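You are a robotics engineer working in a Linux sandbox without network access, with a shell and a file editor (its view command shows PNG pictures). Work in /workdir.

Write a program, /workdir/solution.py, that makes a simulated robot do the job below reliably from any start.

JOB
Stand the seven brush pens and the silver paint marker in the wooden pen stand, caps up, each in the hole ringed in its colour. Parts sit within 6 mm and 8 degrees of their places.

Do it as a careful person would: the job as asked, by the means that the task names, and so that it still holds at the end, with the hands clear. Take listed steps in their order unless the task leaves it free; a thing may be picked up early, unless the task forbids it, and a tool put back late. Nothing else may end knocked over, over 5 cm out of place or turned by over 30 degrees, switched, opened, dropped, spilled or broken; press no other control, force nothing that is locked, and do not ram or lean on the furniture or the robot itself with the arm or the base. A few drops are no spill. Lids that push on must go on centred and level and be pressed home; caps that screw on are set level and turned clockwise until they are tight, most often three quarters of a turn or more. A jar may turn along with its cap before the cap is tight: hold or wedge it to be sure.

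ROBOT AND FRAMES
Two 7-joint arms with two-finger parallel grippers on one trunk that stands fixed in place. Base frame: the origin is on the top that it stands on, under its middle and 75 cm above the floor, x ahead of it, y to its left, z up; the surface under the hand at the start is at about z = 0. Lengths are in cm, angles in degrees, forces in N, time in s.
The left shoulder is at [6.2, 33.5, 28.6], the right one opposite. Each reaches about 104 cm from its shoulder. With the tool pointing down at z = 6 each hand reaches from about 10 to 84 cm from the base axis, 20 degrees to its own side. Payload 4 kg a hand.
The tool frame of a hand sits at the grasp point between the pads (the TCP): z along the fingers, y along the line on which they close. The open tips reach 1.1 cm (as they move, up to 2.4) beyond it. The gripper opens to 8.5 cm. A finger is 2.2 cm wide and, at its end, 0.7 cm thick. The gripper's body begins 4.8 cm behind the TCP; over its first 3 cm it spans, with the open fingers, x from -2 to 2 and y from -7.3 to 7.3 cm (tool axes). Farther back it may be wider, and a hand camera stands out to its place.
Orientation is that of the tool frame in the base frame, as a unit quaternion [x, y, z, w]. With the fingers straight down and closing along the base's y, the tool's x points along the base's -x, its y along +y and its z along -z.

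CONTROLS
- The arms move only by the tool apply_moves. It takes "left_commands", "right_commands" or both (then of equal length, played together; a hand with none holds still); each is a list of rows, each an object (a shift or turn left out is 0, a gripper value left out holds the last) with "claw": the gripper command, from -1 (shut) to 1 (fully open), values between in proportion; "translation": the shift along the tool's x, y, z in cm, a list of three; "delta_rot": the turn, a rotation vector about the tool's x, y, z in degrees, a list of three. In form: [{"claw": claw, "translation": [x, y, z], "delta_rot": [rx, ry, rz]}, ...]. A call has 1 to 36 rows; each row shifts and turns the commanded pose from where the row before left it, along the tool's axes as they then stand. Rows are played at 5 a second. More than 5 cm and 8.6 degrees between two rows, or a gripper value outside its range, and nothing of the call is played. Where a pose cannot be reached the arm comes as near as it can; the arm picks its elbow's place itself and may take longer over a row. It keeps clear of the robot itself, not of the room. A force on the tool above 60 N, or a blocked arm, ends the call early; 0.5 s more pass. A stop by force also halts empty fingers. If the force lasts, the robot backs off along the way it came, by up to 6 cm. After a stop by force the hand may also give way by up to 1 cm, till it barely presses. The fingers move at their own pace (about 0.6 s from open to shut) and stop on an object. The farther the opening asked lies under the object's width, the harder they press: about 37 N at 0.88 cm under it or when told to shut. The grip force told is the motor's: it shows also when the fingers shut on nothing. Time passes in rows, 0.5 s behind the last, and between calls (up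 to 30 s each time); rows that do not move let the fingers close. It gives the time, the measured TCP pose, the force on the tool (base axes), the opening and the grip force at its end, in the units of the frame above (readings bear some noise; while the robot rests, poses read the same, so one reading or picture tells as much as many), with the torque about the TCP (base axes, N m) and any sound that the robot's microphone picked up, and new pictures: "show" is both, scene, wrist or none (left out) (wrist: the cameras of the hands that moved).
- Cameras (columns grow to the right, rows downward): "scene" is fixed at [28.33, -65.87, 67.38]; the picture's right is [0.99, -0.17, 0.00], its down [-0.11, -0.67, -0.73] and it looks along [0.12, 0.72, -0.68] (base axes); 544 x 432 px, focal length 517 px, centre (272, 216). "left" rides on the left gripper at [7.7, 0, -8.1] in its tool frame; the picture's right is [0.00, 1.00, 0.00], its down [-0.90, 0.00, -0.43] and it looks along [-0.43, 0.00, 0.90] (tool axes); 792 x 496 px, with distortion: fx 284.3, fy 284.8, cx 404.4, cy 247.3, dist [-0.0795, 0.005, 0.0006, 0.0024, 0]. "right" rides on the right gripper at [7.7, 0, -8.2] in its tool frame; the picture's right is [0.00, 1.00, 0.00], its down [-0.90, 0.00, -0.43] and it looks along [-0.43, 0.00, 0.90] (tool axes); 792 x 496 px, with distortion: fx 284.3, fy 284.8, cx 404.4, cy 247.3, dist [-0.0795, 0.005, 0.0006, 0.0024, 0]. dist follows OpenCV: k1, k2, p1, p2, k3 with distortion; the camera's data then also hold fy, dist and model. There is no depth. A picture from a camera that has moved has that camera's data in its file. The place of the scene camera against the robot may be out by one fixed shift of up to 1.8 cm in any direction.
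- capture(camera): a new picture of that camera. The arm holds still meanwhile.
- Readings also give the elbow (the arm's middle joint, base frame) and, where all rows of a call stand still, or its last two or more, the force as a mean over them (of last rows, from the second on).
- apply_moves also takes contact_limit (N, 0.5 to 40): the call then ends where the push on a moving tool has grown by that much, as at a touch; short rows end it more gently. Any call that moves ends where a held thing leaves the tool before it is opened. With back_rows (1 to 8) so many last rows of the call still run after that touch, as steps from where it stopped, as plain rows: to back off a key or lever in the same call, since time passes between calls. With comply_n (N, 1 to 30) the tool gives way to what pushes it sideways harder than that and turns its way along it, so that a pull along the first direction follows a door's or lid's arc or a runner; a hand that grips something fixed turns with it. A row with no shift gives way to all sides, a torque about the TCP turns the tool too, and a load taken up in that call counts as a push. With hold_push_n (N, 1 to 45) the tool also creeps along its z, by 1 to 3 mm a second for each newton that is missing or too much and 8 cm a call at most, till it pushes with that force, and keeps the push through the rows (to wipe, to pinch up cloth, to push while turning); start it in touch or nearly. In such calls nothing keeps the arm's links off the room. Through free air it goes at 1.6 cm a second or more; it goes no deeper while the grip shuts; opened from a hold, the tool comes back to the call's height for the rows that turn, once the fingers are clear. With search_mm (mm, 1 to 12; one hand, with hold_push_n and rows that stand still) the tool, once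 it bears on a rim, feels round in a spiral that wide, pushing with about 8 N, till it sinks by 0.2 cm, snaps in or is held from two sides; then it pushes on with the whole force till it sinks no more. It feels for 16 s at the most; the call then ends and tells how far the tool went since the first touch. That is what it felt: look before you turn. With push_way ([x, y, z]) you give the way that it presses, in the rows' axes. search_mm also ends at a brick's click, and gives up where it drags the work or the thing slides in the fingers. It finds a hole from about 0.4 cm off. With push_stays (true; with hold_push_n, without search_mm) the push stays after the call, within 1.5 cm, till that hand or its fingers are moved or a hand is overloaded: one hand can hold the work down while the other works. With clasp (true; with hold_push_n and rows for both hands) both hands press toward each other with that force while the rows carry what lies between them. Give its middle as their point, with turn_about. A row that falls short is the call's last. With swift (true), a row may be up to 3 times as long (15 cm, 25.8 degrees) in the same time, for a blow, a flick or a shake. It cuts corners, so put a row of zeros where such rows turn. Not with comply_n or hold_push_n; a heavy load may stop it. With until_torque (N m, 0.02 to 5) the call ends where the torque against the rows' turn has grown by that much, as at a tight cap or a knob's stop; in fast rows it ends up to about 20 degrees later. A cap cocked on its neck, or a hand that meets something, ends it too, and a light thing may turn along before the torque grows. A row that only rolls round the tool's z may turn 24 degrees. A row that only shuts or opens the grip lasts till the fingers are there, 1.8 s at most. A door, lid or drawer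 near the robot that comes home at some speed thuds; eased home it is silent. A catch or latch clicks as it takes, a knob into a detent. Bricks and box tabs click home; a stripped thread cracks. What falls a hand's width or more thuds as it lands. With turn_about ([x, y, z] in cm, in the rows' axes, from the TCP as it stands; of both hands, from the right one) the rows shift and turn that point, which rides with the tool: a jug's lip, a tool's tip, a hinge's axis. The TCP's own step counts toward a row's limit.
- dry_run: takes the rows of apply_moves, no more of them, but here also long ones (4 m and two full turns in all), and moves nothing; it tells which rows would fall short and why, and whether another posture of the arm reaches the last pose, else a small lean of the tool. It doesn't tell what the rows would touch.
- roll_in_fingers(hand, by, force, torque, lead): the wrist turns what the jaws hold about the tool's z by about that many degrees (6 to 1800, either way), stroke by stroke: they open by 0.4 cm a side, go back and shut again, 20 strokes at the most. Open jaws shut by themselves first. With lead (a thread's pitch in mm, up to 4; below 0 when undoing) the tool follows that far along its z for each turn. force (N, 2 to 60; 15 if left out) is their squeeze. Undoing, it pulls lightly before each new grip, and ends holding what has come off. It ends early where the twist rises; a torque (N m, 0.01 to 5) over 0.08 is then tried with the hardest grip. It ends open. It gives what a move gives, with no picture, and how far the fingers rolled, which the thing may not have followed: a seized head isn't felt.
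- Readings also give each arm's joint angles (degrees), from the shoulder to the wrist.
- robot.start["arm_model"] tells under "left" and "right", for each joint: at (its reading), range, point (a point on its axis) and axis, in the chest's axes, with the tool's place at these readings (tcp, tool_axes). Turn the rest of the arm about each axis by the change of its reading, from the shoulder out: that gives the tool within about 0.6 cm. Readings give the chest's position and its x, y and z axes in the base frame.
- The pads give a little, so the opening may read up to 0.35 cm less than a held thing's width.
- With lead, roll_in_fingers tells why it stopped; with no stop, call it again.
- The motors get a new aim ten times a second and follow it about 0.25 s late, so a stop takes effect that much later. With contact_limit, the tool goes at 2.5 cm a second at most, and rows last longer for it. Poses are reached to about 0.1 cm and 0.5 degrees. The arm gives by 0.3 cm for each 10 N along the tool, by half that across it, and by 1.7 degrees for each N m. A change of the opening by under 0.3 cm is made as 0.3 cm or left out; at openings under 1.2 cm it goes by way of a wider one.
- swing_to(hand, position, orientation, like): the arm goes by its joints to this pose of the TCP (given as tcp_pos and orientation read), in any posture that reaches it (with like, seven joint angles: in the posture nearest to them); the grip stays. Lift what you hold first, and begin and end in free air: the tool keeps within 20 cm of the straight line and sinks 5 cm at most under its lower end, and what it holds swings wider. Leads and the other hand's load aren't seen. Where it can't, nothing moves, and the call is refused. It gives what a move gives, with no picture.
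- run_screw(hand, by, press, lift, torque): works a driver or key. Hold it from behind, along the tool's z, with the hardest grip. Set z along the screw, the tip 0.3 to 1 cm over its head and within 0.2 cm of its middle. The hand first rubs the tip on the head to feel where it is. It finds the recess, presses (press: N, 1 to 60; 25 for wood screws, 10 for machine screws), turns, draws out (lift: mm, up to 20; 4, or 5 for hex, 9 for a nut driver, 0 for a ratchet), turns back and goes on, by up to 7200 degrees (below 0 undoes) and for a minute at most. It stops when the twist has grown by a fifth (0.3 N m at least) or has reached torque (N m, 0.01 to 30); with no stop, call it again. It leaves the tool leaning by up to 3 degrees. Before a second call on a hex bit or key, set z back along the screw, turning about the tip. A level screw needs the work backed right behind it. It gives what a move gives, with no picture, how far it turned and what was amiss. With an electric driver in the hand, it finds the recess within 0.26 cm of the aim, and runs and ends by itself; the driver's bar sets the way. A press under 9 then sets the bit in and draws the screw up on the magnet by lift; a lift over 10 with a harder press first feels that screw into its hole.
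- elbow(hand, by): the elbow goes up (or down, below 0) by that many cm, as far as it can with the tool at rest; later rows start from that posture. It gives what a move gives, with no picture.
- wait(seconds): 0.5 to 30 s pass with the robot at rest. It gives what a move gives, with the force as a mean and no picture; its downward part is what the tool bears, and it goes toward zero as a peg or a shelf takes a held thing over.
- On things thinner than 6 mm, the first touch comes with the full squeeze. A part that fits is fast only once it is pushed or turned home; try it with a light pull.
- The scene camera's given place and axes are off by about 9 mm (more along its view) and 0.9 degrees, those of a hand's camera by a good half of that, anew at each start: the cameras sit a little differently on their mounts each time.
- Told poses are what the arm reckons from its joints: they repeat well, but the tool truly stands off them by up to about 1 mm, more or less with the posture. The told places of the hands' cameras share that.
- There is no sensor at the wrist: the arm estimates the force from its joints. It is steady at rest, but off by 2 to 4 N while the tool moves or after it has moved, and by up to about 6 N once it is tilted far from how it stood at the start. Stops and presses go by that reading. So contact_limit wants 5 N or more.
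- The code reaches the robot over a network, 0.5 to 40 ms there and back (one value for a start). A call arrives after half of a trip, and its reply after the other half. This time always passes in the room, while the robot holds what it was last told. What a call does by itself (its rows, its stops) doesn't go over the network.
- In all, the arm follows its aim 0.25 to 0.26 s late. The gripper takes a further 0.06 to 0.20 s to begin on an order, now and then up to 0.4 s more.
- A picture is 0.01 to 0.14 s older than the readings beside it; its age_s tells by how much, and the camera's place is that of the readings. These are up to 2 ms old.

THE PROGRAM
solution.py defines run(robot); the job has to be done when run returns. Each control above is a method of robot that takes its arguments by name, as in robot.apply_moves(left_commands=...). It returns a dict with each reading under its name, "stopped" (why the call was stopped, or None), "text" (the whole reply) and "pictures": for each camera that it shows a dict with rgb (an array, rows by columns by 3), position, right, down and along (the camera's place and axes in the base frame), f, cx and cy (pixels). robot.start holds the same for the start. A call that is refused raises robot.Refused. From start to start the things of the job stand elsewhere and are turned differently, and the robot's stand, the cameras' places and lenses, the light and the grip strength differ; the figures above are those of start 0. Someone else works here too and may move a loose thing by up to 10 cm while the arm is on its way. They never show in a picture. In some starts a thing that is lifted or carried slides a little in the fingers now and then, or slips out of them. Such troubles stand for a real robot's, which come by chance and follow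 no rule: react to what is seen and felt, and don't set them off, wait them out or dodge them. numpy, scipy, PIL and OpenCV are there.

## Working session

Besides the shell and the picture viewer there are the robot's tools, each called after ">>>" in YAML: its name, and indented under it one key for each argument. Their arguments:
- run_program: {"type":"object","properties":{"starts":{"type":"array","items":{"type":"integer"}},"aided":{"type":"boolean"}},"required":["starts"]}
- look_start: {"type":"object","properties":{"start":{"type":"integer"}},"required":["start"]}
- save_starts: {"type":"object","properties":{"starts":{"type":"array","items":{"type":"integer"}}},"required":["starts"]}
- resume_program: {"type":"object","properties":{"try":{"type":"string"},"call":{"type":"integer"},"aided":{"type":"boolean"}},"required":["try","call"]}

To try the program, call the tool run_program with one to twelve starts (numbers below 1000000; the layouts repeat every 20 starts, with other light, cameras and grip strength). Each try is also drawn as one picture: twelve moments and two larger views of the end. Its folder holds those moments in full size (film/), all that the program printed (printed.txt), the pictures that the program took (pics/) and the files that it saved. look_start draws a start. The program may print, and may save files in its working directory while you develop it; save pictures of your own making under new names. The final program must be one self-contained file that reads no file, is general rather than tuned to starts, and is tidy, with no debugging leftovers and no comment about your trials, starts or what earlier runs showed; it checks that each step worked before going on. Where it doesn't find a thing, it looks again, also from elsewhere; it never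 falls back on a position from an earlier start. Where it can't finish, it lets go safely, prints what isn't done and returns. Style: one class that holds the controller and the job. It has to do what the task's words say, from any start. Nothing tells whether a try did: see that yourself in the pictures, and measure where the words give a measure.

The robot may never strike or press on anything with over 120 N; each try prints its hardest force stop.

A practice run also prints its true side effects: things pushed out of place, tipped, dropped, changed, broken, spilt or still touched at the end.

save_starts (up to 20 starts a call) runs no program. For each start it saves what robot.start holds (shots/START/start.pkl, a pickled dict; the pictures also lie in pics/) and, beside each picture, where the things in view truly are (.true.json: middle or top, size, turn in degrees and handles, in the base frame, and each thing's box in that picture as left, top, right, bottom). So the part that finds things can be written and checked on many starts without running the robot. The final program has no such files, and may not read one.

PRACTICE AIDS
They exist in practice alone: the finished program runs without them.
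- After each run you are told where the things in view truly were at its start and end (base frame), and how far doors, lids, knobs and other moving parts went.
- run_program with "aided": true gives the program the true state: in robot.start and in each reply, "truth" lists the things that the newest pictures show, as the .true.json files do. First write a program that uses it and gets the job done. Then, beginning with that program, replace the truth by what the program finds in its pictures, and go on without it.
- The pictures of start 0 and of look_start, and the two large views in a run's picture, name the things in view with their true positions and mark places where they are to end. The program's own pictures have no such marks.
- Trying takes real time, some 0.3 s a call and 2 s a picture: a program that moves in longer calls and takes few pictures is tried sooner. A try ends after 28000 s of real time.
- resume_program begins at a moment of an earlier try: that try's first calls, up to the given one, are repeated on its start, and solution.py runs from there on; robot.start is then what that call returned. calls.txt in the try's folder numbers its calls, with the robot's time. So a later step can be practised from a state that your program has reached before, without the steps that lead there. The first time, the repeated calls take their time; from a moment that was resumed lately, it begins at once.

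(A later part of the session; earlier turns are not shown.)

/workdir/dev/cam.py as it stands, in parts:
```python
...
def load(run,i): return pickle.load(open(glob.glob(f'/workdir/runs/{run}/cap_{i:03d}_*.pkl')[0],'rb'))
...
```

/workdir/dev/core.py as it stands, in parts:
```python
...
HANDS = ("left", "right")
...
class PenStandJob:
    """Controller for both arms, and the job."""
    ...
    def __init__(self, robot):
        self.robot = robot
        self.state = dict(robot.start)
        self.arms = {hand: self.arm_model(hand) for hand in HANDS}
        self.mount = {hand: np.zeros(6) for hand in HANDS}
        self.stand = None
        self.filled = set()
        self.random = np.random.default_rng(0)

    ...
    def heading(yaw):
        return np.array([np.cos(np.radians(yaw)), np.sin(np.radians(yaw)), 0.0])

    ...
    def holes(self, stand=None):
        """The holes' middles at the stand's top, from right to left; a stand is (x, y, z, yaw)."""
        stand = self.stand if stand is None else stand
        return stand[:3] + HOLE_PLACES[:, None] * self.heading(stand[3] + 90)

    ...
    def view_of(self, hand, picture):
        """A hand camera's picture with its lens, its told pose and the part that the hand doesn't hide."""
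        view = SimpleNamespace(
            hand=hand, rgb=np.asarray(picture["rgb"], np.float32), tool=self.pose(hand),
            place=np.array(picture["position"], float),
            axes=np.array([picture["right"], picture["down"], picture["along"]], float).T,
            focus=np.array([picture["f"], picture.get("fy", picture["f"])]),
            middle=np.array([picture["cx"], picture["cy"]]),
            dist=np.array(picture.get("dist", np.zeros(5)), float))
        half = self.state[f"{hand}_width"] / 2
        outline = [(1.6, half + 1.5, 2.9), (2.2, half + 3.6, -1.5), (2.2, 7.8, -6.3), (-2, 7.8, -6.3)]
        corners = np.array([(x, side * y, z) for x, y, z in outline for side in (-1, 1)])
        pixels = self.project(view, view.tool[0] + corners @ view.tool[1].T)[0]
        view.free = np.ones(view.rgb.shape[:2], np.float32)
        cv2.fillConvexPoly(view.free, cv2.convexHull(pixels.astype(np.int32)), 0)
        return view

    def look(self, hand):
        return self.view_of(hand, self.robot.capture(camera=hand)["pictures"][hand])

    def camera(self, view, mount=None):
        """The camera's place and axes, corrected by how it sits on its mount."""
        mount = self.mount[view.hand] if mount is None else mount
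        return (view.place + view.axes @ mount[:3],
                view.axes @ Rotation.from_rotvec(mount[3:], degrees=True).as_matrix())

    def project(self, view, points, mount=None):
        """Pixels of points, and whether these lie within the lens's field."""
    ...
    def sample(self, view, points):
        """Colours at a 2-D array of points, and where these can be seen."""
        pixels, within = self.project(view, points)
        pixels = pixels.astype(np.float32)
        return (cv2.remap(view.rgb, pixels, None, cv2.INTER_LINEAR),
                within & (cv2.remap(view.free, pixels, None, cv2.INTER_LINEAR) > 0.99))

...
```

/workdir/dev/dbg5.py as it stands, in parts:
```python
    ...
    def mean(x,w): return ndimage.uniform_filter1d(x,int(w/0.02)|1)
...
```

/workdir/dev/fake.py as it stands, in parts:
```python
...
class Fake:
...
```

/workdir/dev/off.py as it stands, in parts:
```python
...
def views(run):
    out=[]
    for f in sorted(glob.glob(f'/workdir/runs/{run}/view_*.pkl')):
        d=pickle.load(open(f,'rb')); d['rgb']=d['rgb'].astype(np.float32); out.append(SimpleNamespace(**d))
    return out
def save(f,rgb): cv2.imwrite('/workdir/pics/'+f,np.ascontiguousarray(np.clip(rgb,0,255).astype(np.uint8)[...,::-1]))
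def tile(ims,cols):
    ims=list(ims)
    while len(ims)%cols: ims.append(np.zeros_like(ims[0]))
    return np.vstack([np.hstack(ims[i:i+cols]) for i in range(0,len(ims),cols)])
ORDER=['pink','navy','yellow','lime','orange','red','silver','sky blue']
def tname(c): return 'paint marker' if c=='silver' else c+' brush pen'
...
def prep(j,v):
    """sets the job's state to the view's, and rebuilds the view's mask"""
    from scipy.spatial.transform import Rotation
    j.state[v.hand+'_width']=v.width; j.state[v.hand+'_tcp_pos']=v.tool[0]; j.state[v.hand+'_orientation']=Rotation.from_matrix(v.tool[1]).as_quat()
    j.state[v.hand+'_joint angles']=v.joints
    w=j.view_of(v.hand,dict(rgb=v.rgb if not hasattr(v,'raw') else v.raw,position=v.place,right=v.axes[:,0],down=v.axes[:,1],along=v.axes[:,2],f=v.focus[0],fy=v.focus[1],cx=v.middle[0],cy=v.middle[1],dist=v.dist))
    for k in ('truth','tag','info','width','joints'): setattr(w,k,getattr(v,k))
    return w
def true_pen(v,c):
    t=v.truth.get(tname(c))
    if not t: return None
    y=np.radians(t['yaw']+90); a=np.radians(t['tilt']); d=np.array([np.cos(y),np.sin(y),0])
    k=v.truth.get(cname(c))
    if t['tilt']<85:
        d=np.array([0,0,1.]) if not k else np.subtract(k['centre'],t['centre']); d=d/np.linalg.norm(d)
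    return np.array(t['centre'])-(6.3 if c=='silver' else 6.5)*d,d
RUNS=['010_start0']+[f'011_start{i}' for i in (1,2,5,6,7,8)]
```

```bash
cd /workdir; cat dev/t2.py; cat dev/off.py; cat dev/fake.py; cat dev/dbg5.py
```

```text
import pickle
ORDER=['pink','navy','yellow','lime','orange','red','silver','sky blue']
def tname(c): return 'paint marker' if c=='silver' else c+' brush pen'
def cname(c): return 'paint marker cap' if c=='silver' else c+' pen cap'
class Dev(PenStandJob):
    n=0; truth={}
    def look(self,hand,tag=''):
        rep=self.robot.capture(camera=hand)
        v=self.view_of(hand,rep['pictures'][hand])
        tr={t['name']:t for t in rep.get('truth',[])}; self.truth.update(tr); self.now=tr
        d=dict(vars(v)); d['rgb']=d['rgb'].astype(np.uint8); d.pop('free'); d['joints']=self.joints(hand); d['width']=self.state[hand+'_width']
        d.update(truth=tr,tag=tag,mount=self.mount[hand],stand=self.stand,info=dict(getattr(self,'info',{})))
        pickle.dump(d,open(f'view_{self.n:03d}.pkl','wb')); self.n+=1
        return v
    def move(self,hand,place,axes=None,**kw):
        r=PenStandJob.move(self,hand,place,axes,**kw)
        if r: print('    stop',np.round(place,2),'at',self.pose(hand)[0],'F',self.state[hand+'_contact_force'],'w',self.state[hand+'_width'],self.state['stopped'][:200],'t',self.state['time'])
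        return r
    def tell(self,c,hand,tag):
        t=self.now.get(tname(c)); k=self.now.get(cname(c))
        if t:
            p,R=self.pose(hand); d=R.T@(np.array(k['centre'])-t['centre']) if k else np.zeros(3)
            print('  ',tag,c,t['centre'],t['yaw'],t['tilt'],t['foot_top_z'],'in tool',R.T@(np.array(t['centre'])-p),'lean',np.degrees(np.arctan2(-d[2],-d[0])).round(1),'w',self.state[hand+'_width'])
        else: print('  ',tag,'TRUTH none','w',self.state[hand+'_width'])
    def one(self,c,hand,lean=25):
        i=ORDER.index(c); t=self.truth[tname(c)]; yaw=t['yaw']+90; half=6.3 if c=='silver' else 6.5
        tail=np.array(t['centre'])-half*self.heading(yaw); tail[2]=0
        a=np.radians(lean); zt=2.38*np.cos(a)+1.1*np.sin(a)+0.1; h=zt-0.58; s=8.3
        R=self.tool_axes(yaw,lean); G=tail+s*self.heading(yaw)+zt*UP
        J,_,S=self.postures(hand,[[(G+6*UP,R),(G,R)]],margin=0.3,fingers=False)
        hole=self.holes()[i]; heads=list(range(-30,31,15))
        def ins(hd,z): return (hole*(1,1,0)+(z+s)*UP-h*self.heading(hd),self.tool_axes(hd,lean-90))
        K,W,T=self.postures(hand,[[ins(hd,6.5),ins(hd,0.5)] for hd in heads],margin=0.3,fingers=False)
        print(c,hand,len(J),len(K))
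        if not len(J) or not len(K): return
        cost=(S+0.5*self.effort(self.joints(hand),J[:,0]))[:,None]+(T+0.3*np.abs(np.array(heads)[W]))[None]+self.effort(J[:,None,0],K[None,:,0])
        u,v=np.unravel_index(cost.argmin(),cost.shape); hd=heads[W[v]]
        self.info=dict(c=c,lean=lean,s=s,h=h)
        self.swing(hand,J[u,0]); self.look(hand,'pre'); self.tell(c,hand,'pre')
        if np.linalg.norm(np.subtract(t['centre'],self.truth[tname(c)]['centre']))>1.0:
            print('MOVED',t['centre'],t['yaw']); return self.one(c,hand,lean)
        t=self.truth[tname(c)]; yaw=t['yaw']+90
        tail=np.array(t['centre'])-half*self.heading(yaw); tail[2]=0
        R=self.tool_axes(yaw,lean); G=tail+s*self.heading(yaw)+zt*UP
        self.grip(hand,1.8)
        self.move(hand,G+1.6*UP,R)
        self.move(hand,G+0.1*UP,R,step=0.3,contact_limit=8)
        self.grip(hand,0.0)
        self.move(hand,G+6*UP,R); self.look(hand,'lift'); self.tell(c,hand,'lift')
        load=np.array([(*(R.T@(self.heading(yaw)*(x-s)-h*UP)),0.9) for x in np.arange(0.6,14,1.6)])
        self.swing(hand,K[v,0],load); self.look(hand,'hover'); self.tell(c,hand,'hover')
        if self.state[hand+'_width']<0.5:
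            print('LOST',self.state['text']); self.grip(hand,2.2); self.swing(hand,J[u,0]); self.look(hand,'lost'); self.tell(c,hand,'lost'); return
        self.move(hand,*ins(hd,4.7)); self.look(hand,'near'); self.tell(c,hand,'near')
        self.move(hand,*ins(hd,0.0),step=0.2,contact_limit=7)
        if self.pose(hand)[0][2]-s>1.2:
            self.state.update(self.robot.apply_moves(**{hand+'_commands':[{}]*5},hold_push_n=6,search_mm=3,push_way=(self.pose(hand)[1].T@-UP).tolist()))
            print('    search',self.pose(hand)[0],self.state['text'][:400],self.state['time'])
        self.look(hand,'bottom'); self.tell(c,hand,'bottom')
        self.grip(hand,2.2)
        self.move(hand,self.pose(hand)[0]-3.5*self.heading(hd)+4*UP); self.look(hand,'back'); self.tell(c,hand,'back')
        self.filled.add(i)
def run(robot):
    np.set_printoptions(suppress=True,linewidth=200,precision=2)
    j=Dev(robot); j.truth={t['name']:t for t in robot.start['truth']}
    j.stand=max((j.spot_stand(j.view_of(h,robot.start['pictures'][h])) for h in HANDS),key=lambda a:a[0])[1]
    for h in HANDS: j.grip(h,2.2)
    j.park('right'); print(j.calibrate('left'),j.stand); j.park('left'); print(j.calibrate('right'),j.stand)
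    for hand,cs in (('right',('orange','lime','pink','navy','yellow')),('left',('sky blue','silver','red'))):
        for c in cs:
            try: j.one(c,hand)
            except (j.Trouble,KeyError) as e: print('TROUBLE',e); return
        j.park(hand)
import sys,pickle,glob,numpy as np,cv2
sys.path[:0]=['/workdir/dev']
from types import SimpleNamespace
import fake
np.set_printoptions(suppress=True,linewidth=200,precision=2)
def views(run):
    out=[]
    for f in sorted(glob.glob(f'/workdir/runs/{run}/view_*.pkl')):
        d=pickle.load(open(f,'rb')); d['rgb']=d['rgb'].astype(np.float32); out.append(SimpleNamespace(**d))
    return out
def save(f,rgb): cv2.imwrite('/workdir/pics/'+f,np.ascontiguousarray(np.clip(rgb,0,255).astype(np.uint8)[...,::-1]))
def tile(ims,cols):
    ims=list(ims)
    while len(ims)%cols: ims.append(np.zeros_like(ims[0]))
    return np.vstack([np.hstack(ims[i:i+cols]) for i in range(0,len(ims),cols)])
ORDER=['pink','navy','yellow','lime','orange','red','silver','sky blue']
def tname(c): return 'paint marker' if c=='silver' else c+' brush pen'
def cname(c): return 'paint marker cap' if c=='silver' else c+' pen cap'
def prep(j,v):
    """sets the job's state to the view's, and rebuilds the view's mask"""
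    from scipy.spatial.transform import Rotation
    j.state[v.hand+'_width']=v.width; j.state[v.hand+'_tcp_pos']=v.tool[0]; j.state[v.hand+'_orientation']=Rotation.from_matrix(v.tool[1]).as_quat()
    j.state[v.hand+'_joint angles']=v.joints
    w=j.view_of(v.hand,dict(rgb=v.rgb if not hasattr(v,'raw') else v.raw,position=v.place,right=v.axes[:,0],down=v.axes[:,1],along=v.axes[:,2],f=v.focus[0],fy=v.focus[1],cx=v.middle[0],cy=v.middle[1],dist=v.dist))
    for k in ('truth','tag','info','width','joints'): setattr(w,k,getattr(v,k))
    return w
def true_pen(v,c):
    t=v.truth.get(tname(c))
    if not t: return None
    y=np.radians(t['yaw']+90); a=np.radians(t['tilt']); d=np.array([np.cos(y),np.sin(y),0])
    k=v.truth.get(cname(c))
    if t['tilt']<85:
        d=np.array([0,0,1.]) if not k else np.subtract(k['centre'],t['centre']); d=d/np.linalg.norm(d)
    return np.array(t['centre'])-(6.3 if c=='silver' else 6.5)*d,d
RUNS=['010_start0']+[f'011_start{i}' for i in (1,2,5,6,7,8)]
import pickle,numpy as np,sys,time
from scipy.spatial.transform import Rotation
class Fake:
    class Refused(Exception): pass
    def __init__(s,st): s.start=pickle.load(open(f'/workdir/shots/{st}/start.pkl','rb'))
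    def swing_to(s,hand,position,orientation,like):
        return {hand+'_tcp_pos':position,hand+'_orientation':orientation,hand+'_joint angles':like,'stopped':None}
    def capture(s,camera): return s.start
from off import *
from core import *
import sys
def cues(j,v,tail,d,c):
    along=np.arange(-2,16.5,0.02); side=v.tool[1][:,1]
    strip=j.sample(v,tail+along[:,None,None]*d+np.linspace(-.33,.33,13)[:,None]*side)[0]
    def rise(x,w=0.07): return ndimage.gaussian_filter1d(x,w/0.02,order=1)
    def mean(x,w): return ndimage.uniform_filter1d(x,int(w/0.02)|1)
    core=strip[:,3:-3]
    pale=np.percentile(strip.min(-1),25,axis=1)
    if c=='silver':
        light=np.log(core.mean((1,2))+20)
        line=ndimage.gaussian_filter1d(light,3,order=2)
        return along,[(0,rise(core[...,2].mean(1)))]+[(8.5+.345*k,line) for k in range(6)]+[(13.6,rise(mean(pale,.2)))]
    vivid=np.ptp(strip,axis=-1).mean(1)
    return along,[(0,-rise(np.sqrt(np.median(core[...,0],1)+10))),(2.45,mean(vivid,1.2)-mean(vivid,2.0)),(9.5,rise(np.sqrt(vivid+10))),(14.5,rise(pale))]
res={}
for run in RUNS:
    V=views(run); j=PenStandJob(fake.Fake(0))
    for i,u in enumerate(V):
        if u.tag not in ('near','hover') or u.width<0.5: continue
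        j.mount[u.hand]=u.mount; v=prep(j,u); c=u.info['c']
        a=np.radians(25); d=v.tool[1]@np.array([-np.cos(a),0,-np.sin(a)])
        ctr=np.array(v.truth[tname(c)]['centre']); tail=ctr-(6.3 if c=='silver' else 6.5)*d
        along,C=cues(j,v,tail,d,c)
        m=np.array([along[np.argmax(x*(np.abs(along-s)<(.16 if c=='silver' and 8<s<11 else .5)))] for s,x in C])
        cam=j.camera(v)[0]-tail; sc=cam@d; D=np.linalg.norm(cam-sc*d)
        res.setdefault(c=='silver',[]).append(m)
        print(run,u.hand,c,u.tag,m[0].round(2),m[1:]-m[0],round(sc,2),round(D,2))
for k in res: 
    m=np.array(res[k]); print(np.median(m,0),np.std(m-m[:,:1],0))
```

View /workdir/start0/pics/000_scene.png

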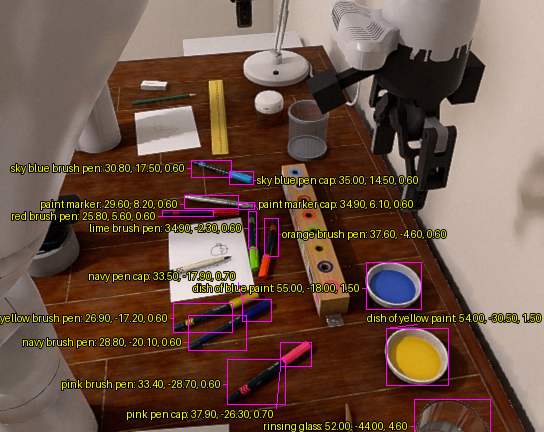

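```bash
cd /workdir/dev; cat > /tmp/v1.py <<'E'
import sys; sys.path[:0]=['/workdir/dev']
from off import *
V=views('011_start8')
print([(i,v.tag,v.hand[0],v.info.get('c')) for i,v in enumerate(V)])
save('a1.png',tile([V[i].rgb for i in (0,5,10,11,12,13)],2))
E
python /tmp/v1.py
```

```text
[(0, '', 'l', None), (1, '', 'l', None), (2, '', 'l', None), (3, '', 'l', None), (4, '', 'l', None), (5, '', 'r', None), (6, '', 'r', None), (7, '', 'r', None), (8, '', 'r', None), (9, '', 'r', None), (10, 'pre', 'r', 'orange'), (11, 'lift', 'r', 'orange'), (12, 'hover', 'r', 'orange'), (13, 'lost', 'r', 'orange'), (14, 'pre', 'r', 'lime'), (15, 'lift', 'r', 'lime'), (16, 'hover', 'r', 'lime'), (17, 'lost', 'r', 'lime'), (18, 'pre', 'r', 'pink'), (19, 'lift', 'r', 'pink'), (20, 'hover', 'r', 'pink'), (21, 'near', 'r', 'pink'), (22, 'bottom', 'r', 'pink'), (23, 'back', 'r', 'pink'), (24, 'pre', 'r', 'navy'), (25, 'lift', 'r', 'navy'), (26, 'hover', 'r', 'navy'), (27, 'near', 'r', 'navy'), (28, 'bottom', 'r', 'navy'), (29, 'back', 'r', 'navy'), (30, 'pre', 'r', 'yellow'), (31, 'lift', 'r', 'yellow'), (32, 'hover', 'r', 'yellow'), (33, 'near', 'r', 'yellow'), (34, 'bottom', 'r', 'yellow'), (35, 'back', 'r', 'yellow'), (36, 'pre', 'l', 'sky blue'), (37, 'lift', 'l', 'sky blue'), (38, 'hover', 'l', 'sky blue'), (39, 'near', 'l', 'sky blue'), (40, 'bottom', 'l', 'sky blue'), (41, 'back', 'l', 'sky blue'), (42, 'pre', 'l', 'silver'), (43, 'lift', 'l', 'silver'), (44, 'hover', 'l', 'silver'), (45, 'near', 'l', 'silver'), (46, 'bottom', 'l', 'silver'), (47, 'back', 'l', 'silver'), (48, 'pre', 'l', 'red'), (49, 'lift', 'l', 'red'), (50, 'hover', 'l', 'red'), (51, 'near', 'l', 'red'), (52, 'bottom', 'l', 'red'), (53, 'back', 'l', 'red')]
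```

View /workdir/pics/a1.png

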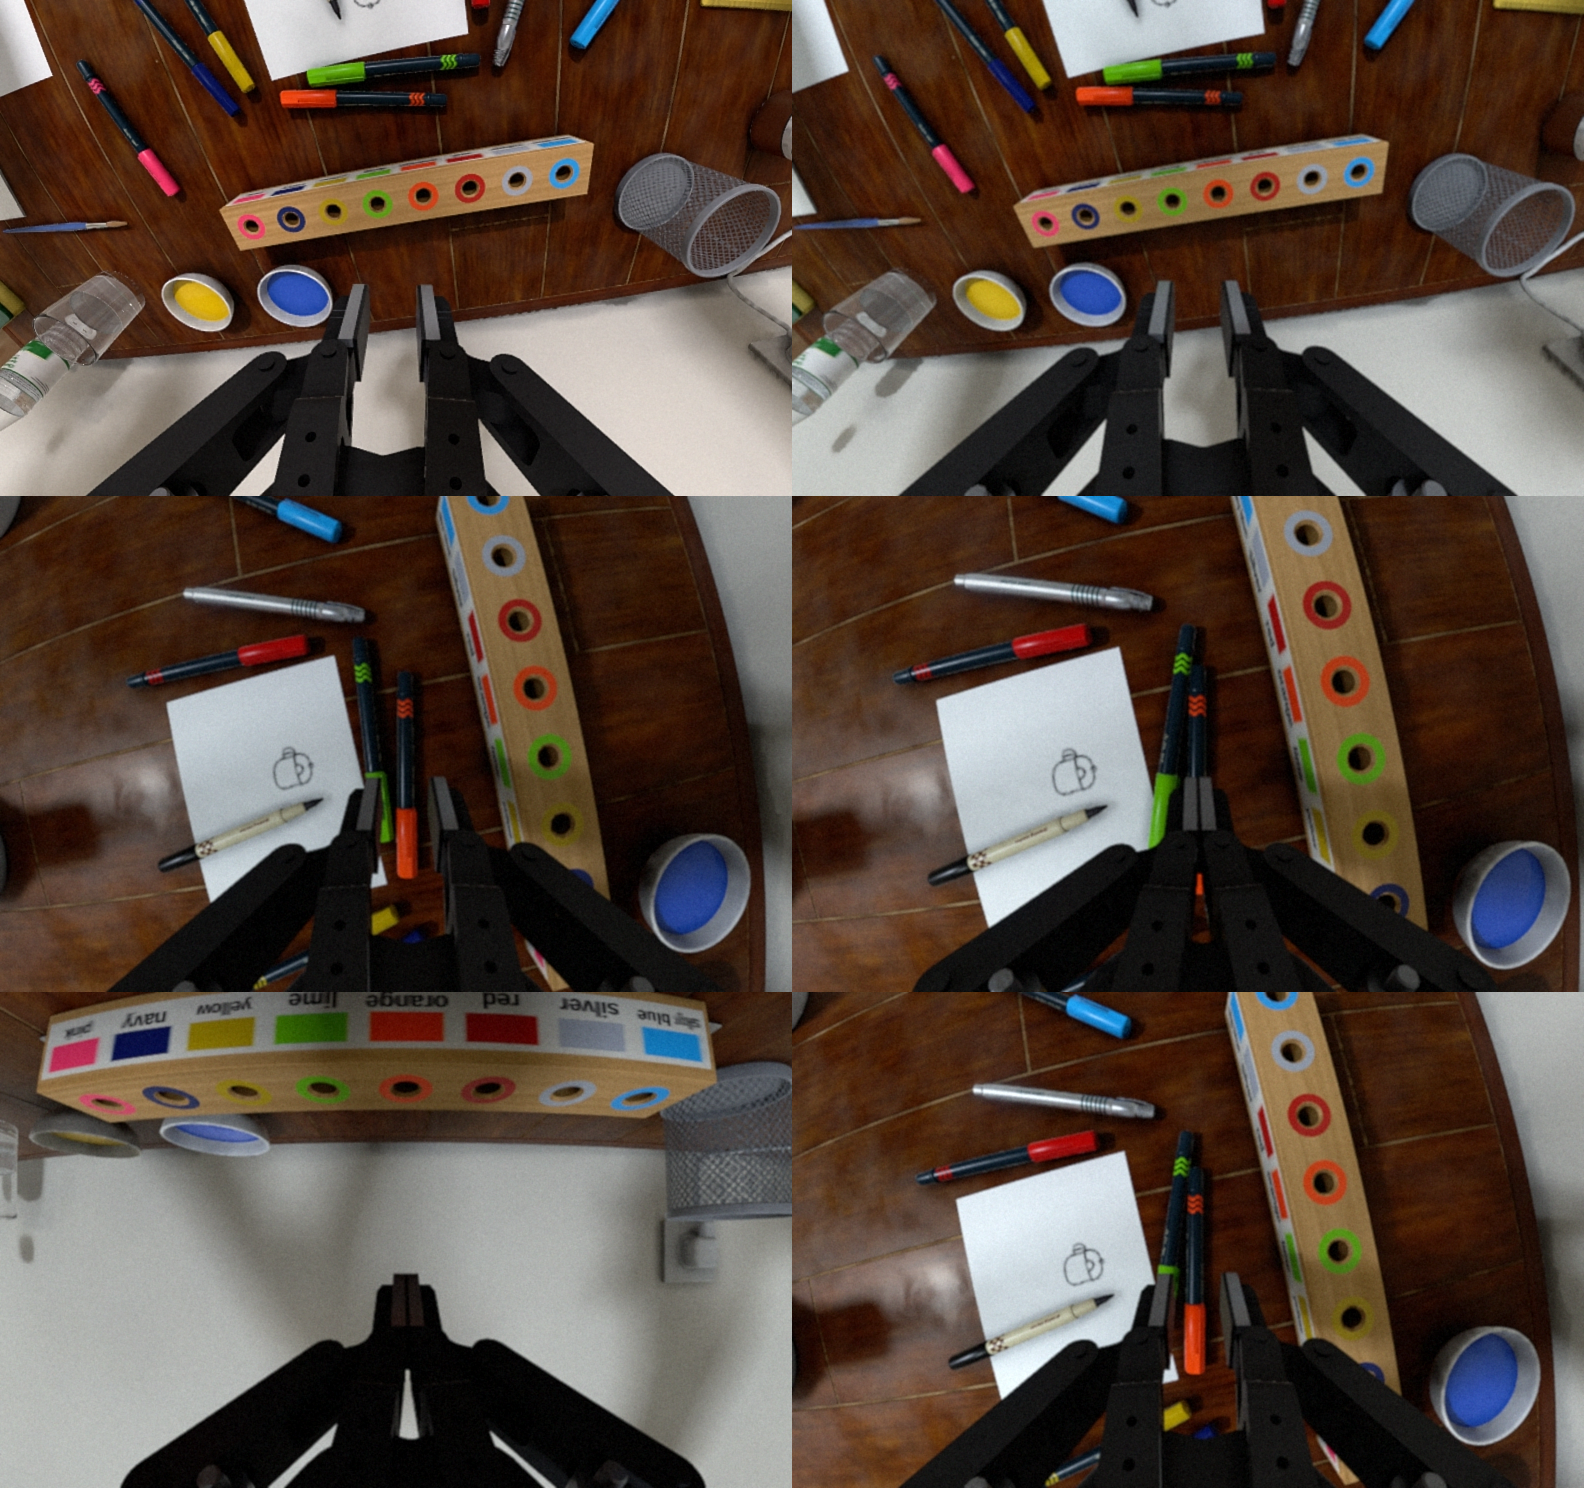

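```bash
cd /workdir; cat > /tmp/v2.py <<'E'
import sys,json,glob; sys.path[:0]=['/workdir/dev']
from off import *
for st in range(20):
    T={}
    for f in glob.glob(f'/workdir/shots/{st}/pics/*.true.json'):
        d=json.load(open(f)); d=d if isinstance(d,list) else d.get('things',d)
        for t in d: T[t['name']]=t
    if st==0: print(list(T)); print(T[[k for k in T if 'stand' in k][0]] if any('stand' in k for k in T) else None)
    print(st,[(c[:3],*np.round(T[tname(c)]['centre'][:2]).astype(int).tolist(),int((T[tname(c)]['yaw']+270)%360-180)) if tname(c) in T else None for c in ORDER])
E
python /tmp/v2.py; ls runs/011_start8 | head -20; tail -5 runs/011_start8/calls.txt | cut -c1-200; grep -h "^[0-9.]* \[" runs/011_start*/printed.txt
```

```text
['sky blue brush pen', 'paint marker', 'red brush pen', 'orange brush pen', 'lime brush pen', 'yellow brush pen', 'navy brush pen', 'pink brush pen', 'dish of yellow paint', 'pink pen cap', 'dish of blue paint', 'lid', 'rinsing glass', 'sky blue pen cap', 'paint marker cap', 'navy pen cap']
None
0 [('pin', 33, -29, 28), ('nav', 29, -20, 24), ('yel', 27, -17, 17), ('lim', 35, -2, -95), ('ora', 38, -5, -109), ('red', 26, 6, -9), ('sil', 30, 8, -22), ('sky', 31, 18, -37)]
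1 [('pin', 34, -18, 24), ('nav', 42, -24, 24), ('yel', 32, -12, 17), ('lim', 40, 3, -95), ('ora', 42, 0, -106), ('red', 31, 11, -9), ('sil', 35, 13, -22), ('sky', 39, 21, 2)]
2 [('pin', 28, -18, -2), ('nav', 44, -24, 31), ('yel', 26, -10, -4), ('lim', 40, 3, -95), ('ora', 42, 0, -106), ('red', 31, 11, -9), ('sil', 35, 13, -22), ('sky', 36, 21, -22)]
3 [('pin', 28, -13, 23), ('nav', 38, -20, -8), ('yel', 27, -7, 17), ('lim', 35, 8, -95), ('ora', 37, 4, -106), ('red', 22, 16, -4), ('sil', 30, 18, -22), ('sky', 30, 25, -12)]
4 [('pin', 28, -28, 24), ('nav', 29, -25, 24), ('yel', 38, -33, 7), ('lim', 35, -7, -95), ('ora', 37, -10, -106), ('red', 26, 1, -9), ('sil', 31, 11, -42), ('sky', 29, 6, -25)]
5 [('pin', 42, -17, 13), ('nav', 34, -10, 24), ('yel', 32, -7, 17), ('lim', 40, 8, -95), ('ora', 42, 4, -106), ('red', 31, 16, -9), ('sil', 35, 18, -22), ('sky', 39, 23, -29)]
6 [('pin', 24, -29, 1), ('nav', 35, -31, 47), ('yel', 27, -22, 17), ('lim', 35, -7, -95), ('ora', 37, -10, -106), ('red', 26, 1, -9), ('sil', 30, 3, -22), ('sky', 29, 6, -25)]
7 [('pin', 40, -23, 42), ('nav', 34, -15, 24), ('yel', 32, -12, 17), ('lim', 40, 3, -95), ('ora', 42, 0, -106), ('red', 29, 10, 2), ('sil', 35, 20, -17), ('sky', 34, 16, -25)]
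8 [('pin', 39, -24, 14), ('nav', 34, -15, 24), ('yel', 32, -12, 17), ('lim', 40, 3, -95), ('ora', 42, 0, -102), ('red', 29, 10, -2), ('sil', 35, 13, -22), ('sky', 35, 22, -40)]
9 [('pin', 29, -29, 38), ('nav', 29, -20, 25), ('yel', 27, -17, 17), ('lim', 35, -2, -95), ('ora', 37, -6, -106), ('red', 26, 6, -10), ('sil', 30, 8, -22), ('sky', 33, 18, -14)]
10 [('pin', 37, -24, 34), ('nav', 34, -15, 24), ('yel', 32, -12, 17), ('lim', 40, 3, -95), ('ora', 42, 1, -102), ('red', 31, 11, -9), ('sil', 35, 13, -22), ('sky', 30, 17, -24)]
11 [('pin', 33, -13, 35), ('nav', 34, -5, 24), ('yel', 32, -2, 17), ('lim', 40, 13, -95), ('ora', 42, 8, -99), ('red', 31, 21, -9), ('sil', 35, 23, -22), ('sky', 36, 33, -32)]
12 [('pin', 27, -28, 26), ('nav', 29, -20, 24), ('yel', 27, -17, 17), ('lim', 35, -2, -95), ('ora', 37, -6, -106), ('red', 23, 7, -8), ('sil', 30, 8, -22), ('sky', 29, 16, -33)]
13 [('pin', 25, -13, 15), ('nav', 29, -10, 25), ('yel', 27, -7, 17), ('lim', 35, 8, -95), ('ora', 37, 4, -106), ('red', 23, 16, -10), ('sil', 30, 18, -22), ('sky', 37, 28, 1)]
14 [('pin', 27, -13, 21), ('nav', 29, -10, 24), ('yel', 38, -20, 4), ('lim', 35, 8, -95), ('ora', 38, 5, -109), ('red', 26, 16, -9), ('sil', 30, 18, -22), ('sky', 29, 25, -28)]
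15 [('pin', 24, -14, 35), ('nav', 38, -21, 5), ('yel', 27, -7, 17), ('lim', 35, 8, -95), ('ora', 37, 4, -106), ('red', 26, 16, -9), ('sil', 32, 26, -50), ('sky', 29, 21, -25)]
16 [('pin', 31, -25, 31), ('nav', 29, -20, 24), ('yel', 27, -17, 17), ('lim', 35, -2, -95), ('ora', 37, -6, -106), ('red', 26, 6, -9), ('sil', 30, 8, -22), ('sky', 29, 15, -40)]
17 [('pin', 28, -18, 24), ('nav', 30, -22, 13), ('yel', 27, -12, 17), ('lim', 35, 3, -95), ('ora', 37, 0, -106), ('red', 25, 11, -12), ('sil', 30, 13, -22), ('sky', 34, 22, -10)]
18 [('pin', 34, -18, 24), ('nav', 41, -23, 33), ('yel', 34, -11, 15), ('lim', 40, 3, -95), ('ora', 42, 1, -100), ('red', 31, 11, -9), ('sil', 35, 13, -22), ('sky', 35, 22, -33)]
19 [('pin', 34, -18, 24), ('nav', 34, -15, 25), ('yel', 41, -24, 3), ('lim', 40, 3, -95), ('ora', 42, 0, -106), ('red', 29, 11, -8), ('sil', 39, 19, -20), ('sky', 34, 16, -25)]
calls.txt
film
film.png
pics
printed.txt
solution.py
view_000.pkl
view_001.pkl
view_002.pkl
view_003.pkl
view_004.pkl
view_005.pkl
view_006.pkl
view_007.pkl
view_008.pkl
view_009.pkl
view_010.pkl
view_011.pkl
view_012.pkl
view_013.pkl
172 300.2 s apply_moves
173 301.4 s apply_moves
174 301.4 s capture
175 304.8 s swing_to
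176 307.3 s swing_to
0.06390799838885641 [49.94  1.02  4.28 -0.14]
0.1291313197361461 [49.97  1.03  4.3  -0.04]
0.10911924359638192 [49.87  0.93  4.25  0.22]
0.07069394064217249 [49.98  1.02  4.21  0.13]
0.09127254256824813 [49.97  5.93  4.22  0.13]
0.1118908550128026 [49.99  5.87  4.32  0.1 ]
0.10390563490585691 [45.05 -8.94  4.26  0.17]
0.1125095999180985 [45.07 -8.98  4.24  0.07]
0.11035067692718314 [49.89  1.01  4.29 -0.07]
0.15032510918166508 [49.93  0.99  4.22 -0.08]
0.07960321164362938 [50.03  0.97  4.19  0.19]
0.08400639917914532 [50.08  0.98  4.15 -0.02]
```

```bash
cd /workdir/dev; python - <<'E'
s=open('core.py').read()
old=s[s.index("        half = self.state[f\"{hand}_width\"] / 2\n"):s.index("    def look(self, hand):")]
new='''        half = self.state[f"{hand}_width"] / 2
        body = [(1.6, half + 1.5, 2.9), (2.2, half + 3.6, -1.5), (2.2, 7.8, -6.3), (-2, 7.8, -6.3)]
        slit = [(2.0, half - 0.1, 3.3), (-1.1, half - 0.1, 2.4), (-1.5, half - 0.1, -2.6)]
        view.free = np.ones(view.rgb.shape[:2], np.float32)
        for outline, value in ((body, 0), (slit, int(half > 0.3))):
            corners = np.array([(x, side * y, z) for x, y, z in outline for side in (-1, 1)])
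            pixels = self.project(view, view.tool[0] + corners @ view.tool[1].T)[0]
            cv2.fillConvexPoly(view.free, cv2.convexHull(pixels.astype(np.int32)), value)
        return view

'''
s=s.replace(old,new)
s=s.replace('''        return (cv2.remap(view.rgb, pixels, None, cv2.INTER_LINEAR),''','''        return (cv2.remap(view.rgb, pixels, None, cv2.INTER_LINEAR) * self.gain[view.hand],''')
s=s.replace('''        self.stand = None
        self.filled''','''        self.gain = {hand: np.ones(3, np.float32) for hand in HANDS}
        self.stand = None
        self.filled''')
open('core.py','w').write(s)
E
cat >> off.py <<'E'
def setup(j,V):
    """mount, stand and gain from a run's calibration views"""
    for h in ('left','right'):
        us=[u for u in V if u.hand==h]; j.mount[h]=us[-1].mount; j.stand=us[-1].stand; j.gain[h]=np.ones(3,np.float32)
        H=j.holes(); P=((H[1:]+H[:-1])/2)[:,None]+np.linspace(-1.2,1.2,9)[:,None]*j.heading(j.stand[3])
        j.gain[h]=np.float32((168,127,78)/np.median([j.sample(prep(j,u),P)[0] for u in us[:4]],(0,1,2)))
E
cat > /tmp/v3.py <<'E'
import sys; sys.path[:0]=['/workdir/dev']
from off import *
from core import *
ims=[];prof=[]
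for run in RUNS:
    V=views(run); j=PenStandJob(fake.Fake(0)); setup(j,V); print(run,j.gain)
    n=0
    for u in V:
        if u.tag not in ('','pre'): continue
        tp=true_pen(u,'silver')
        if tp is None or tp[1][2]>0.5: continue
        v=prep(j,u); tail,d=tp
        cam=j.camera(v)[0]-tail; nrm=cam-(cam@d)*d; D=np.linalg.norm(nrm); nrm/=D; side=np.cross(d,nrm)
        al=np.arange(-1.5,15,0.05)
        col,seen=j.sample(v,tail+0.45*nrm+al[None,:,None]*d+np.linspace(-1.2,1.2,49)[:,None,None]*side)
        if seen.mean()<0.8: continue
        n+=1
        if n>3 and u.info.get('c')!='silver': continue
        ims.append(col*np.where(seen,1,0.5)[...,None]); prof.append(np.log(col[17:32].mean((0,2))+10))
print(len(ims))
save('a1.png',cv2.resize(tile(ims[:39],3),None,fx=1.5,fy=1.5))
p=np.array(prof); p-=np.median(p[:,50:180],1)[:,None]
for i in range(20,330,8): print(al[i].round(1),np.percentile(p[:,i-4:i+4].mean(1),[10,50,90]))
E
python /tmp/v3.py
```

```text
010_start0 {'left': array([0.96, 1.01, 1.04], dtype=float32), 'right': array([0.99, 1.02, 1.02], dtype=float32)}
011_start1 {'left': array([1.14, 1.13, 1.07], dtype=float32), 'right': array([1.2 , 1.18, 1.1 ], dtype=float32)}
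011_start2 {'left': array([1.13, 1.11, 1.06], dtype=float32), 'right': array([1.11, 1.1 , 1.09], dtype=float32)}
011_start5 {'left': array([0.99, 0.99, 0.98], dtype=float32), 'right': array([0.93, 0.91, 0.89], dtype=float32)}
011_start6 {'left': array([0.93, 0.96, 0.97], dtype=float32), 'right': array([0.96, 0.97, 1.  ], dtype=float32)}
011_start7 {'left': array([0.99, 0.98, 0.95], dtype=float32), 'right': array([1.14, 1.13, 1.11], dtype=float32)}
011_start8 {'left': array([1., 1., 1.], dtype=float32), 'right': array([1.21, 1.15, 1.13], dtype=float32)}
28
-0.5 [-1.59 -1.04 -0.81]
-0.1 [-1.11 -0.84 -0.61]
0.3 [-0.21 -0.02  0.11]
0.7 [-0.09 -0.01  0.12]
1.1 [0.01 0.08 0.19]
1.5 [0.03 0.07 0.12]
1.9 [0.04 0.07 0.1 ]
2.3 [0.04 0.06 0.09]
2.7 [0.04 0.06 0.07]
3.1 [0.03 0.04 0.06]
3.5 [0.   0.02 0.03]
3.9 [-0.04 -0.01  0.  ]
4.3 [-0.04 -0.02 -0.  ]
4.7 [-0.03 -0.02  0.  ]
5.1 [-0.05 -0.03 -0.02]
5.5 [-0.05 -0.03 -0.01]
5.9 [-0.04 -0.    0.01]
6.3 [-0.04 -0.01  0.  ]
6.7 [-0.05 -0.02 -0.01]
7.1 [-0.07 -0.02 -0.01]
7.5 [-0.11 -0.03 -0.02]
7.9 [-0.11 -0.05 -0.02]
8.3 [-0.3  -0.21 -0.13]
8.7 [-0.38 -0.29 -0.21]
9.1 [-0.37 -0.3  -0.2 ]
9.5 [-0.41 -0.33 -0.24]
9.9 [-0.43 -0.35 -0.25]
10.3 [-0.3  -0.23 -0.01]
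10.7 [-0.17 -0.09 -0.04]
11.1 [-0.19 -0.13 -0.09]
11.5 [-0.38 -0.31 -0.11]
11.9 [-0.46 -0.36 -0.05]
12.3 [-0.59 -0.47 -0.26]
12.7 [-0.67 -0.58 -0.17]
13.1 [-0.65 -0.54 -0.15]
13.5 [-1.97 -1.51 -1.12]
13.9 [-2.35 -2.13 -1.25]
14.3 [-1.93 -1.7  -1.15]
14.7 [-1.56 -1.43 -1.09]
```

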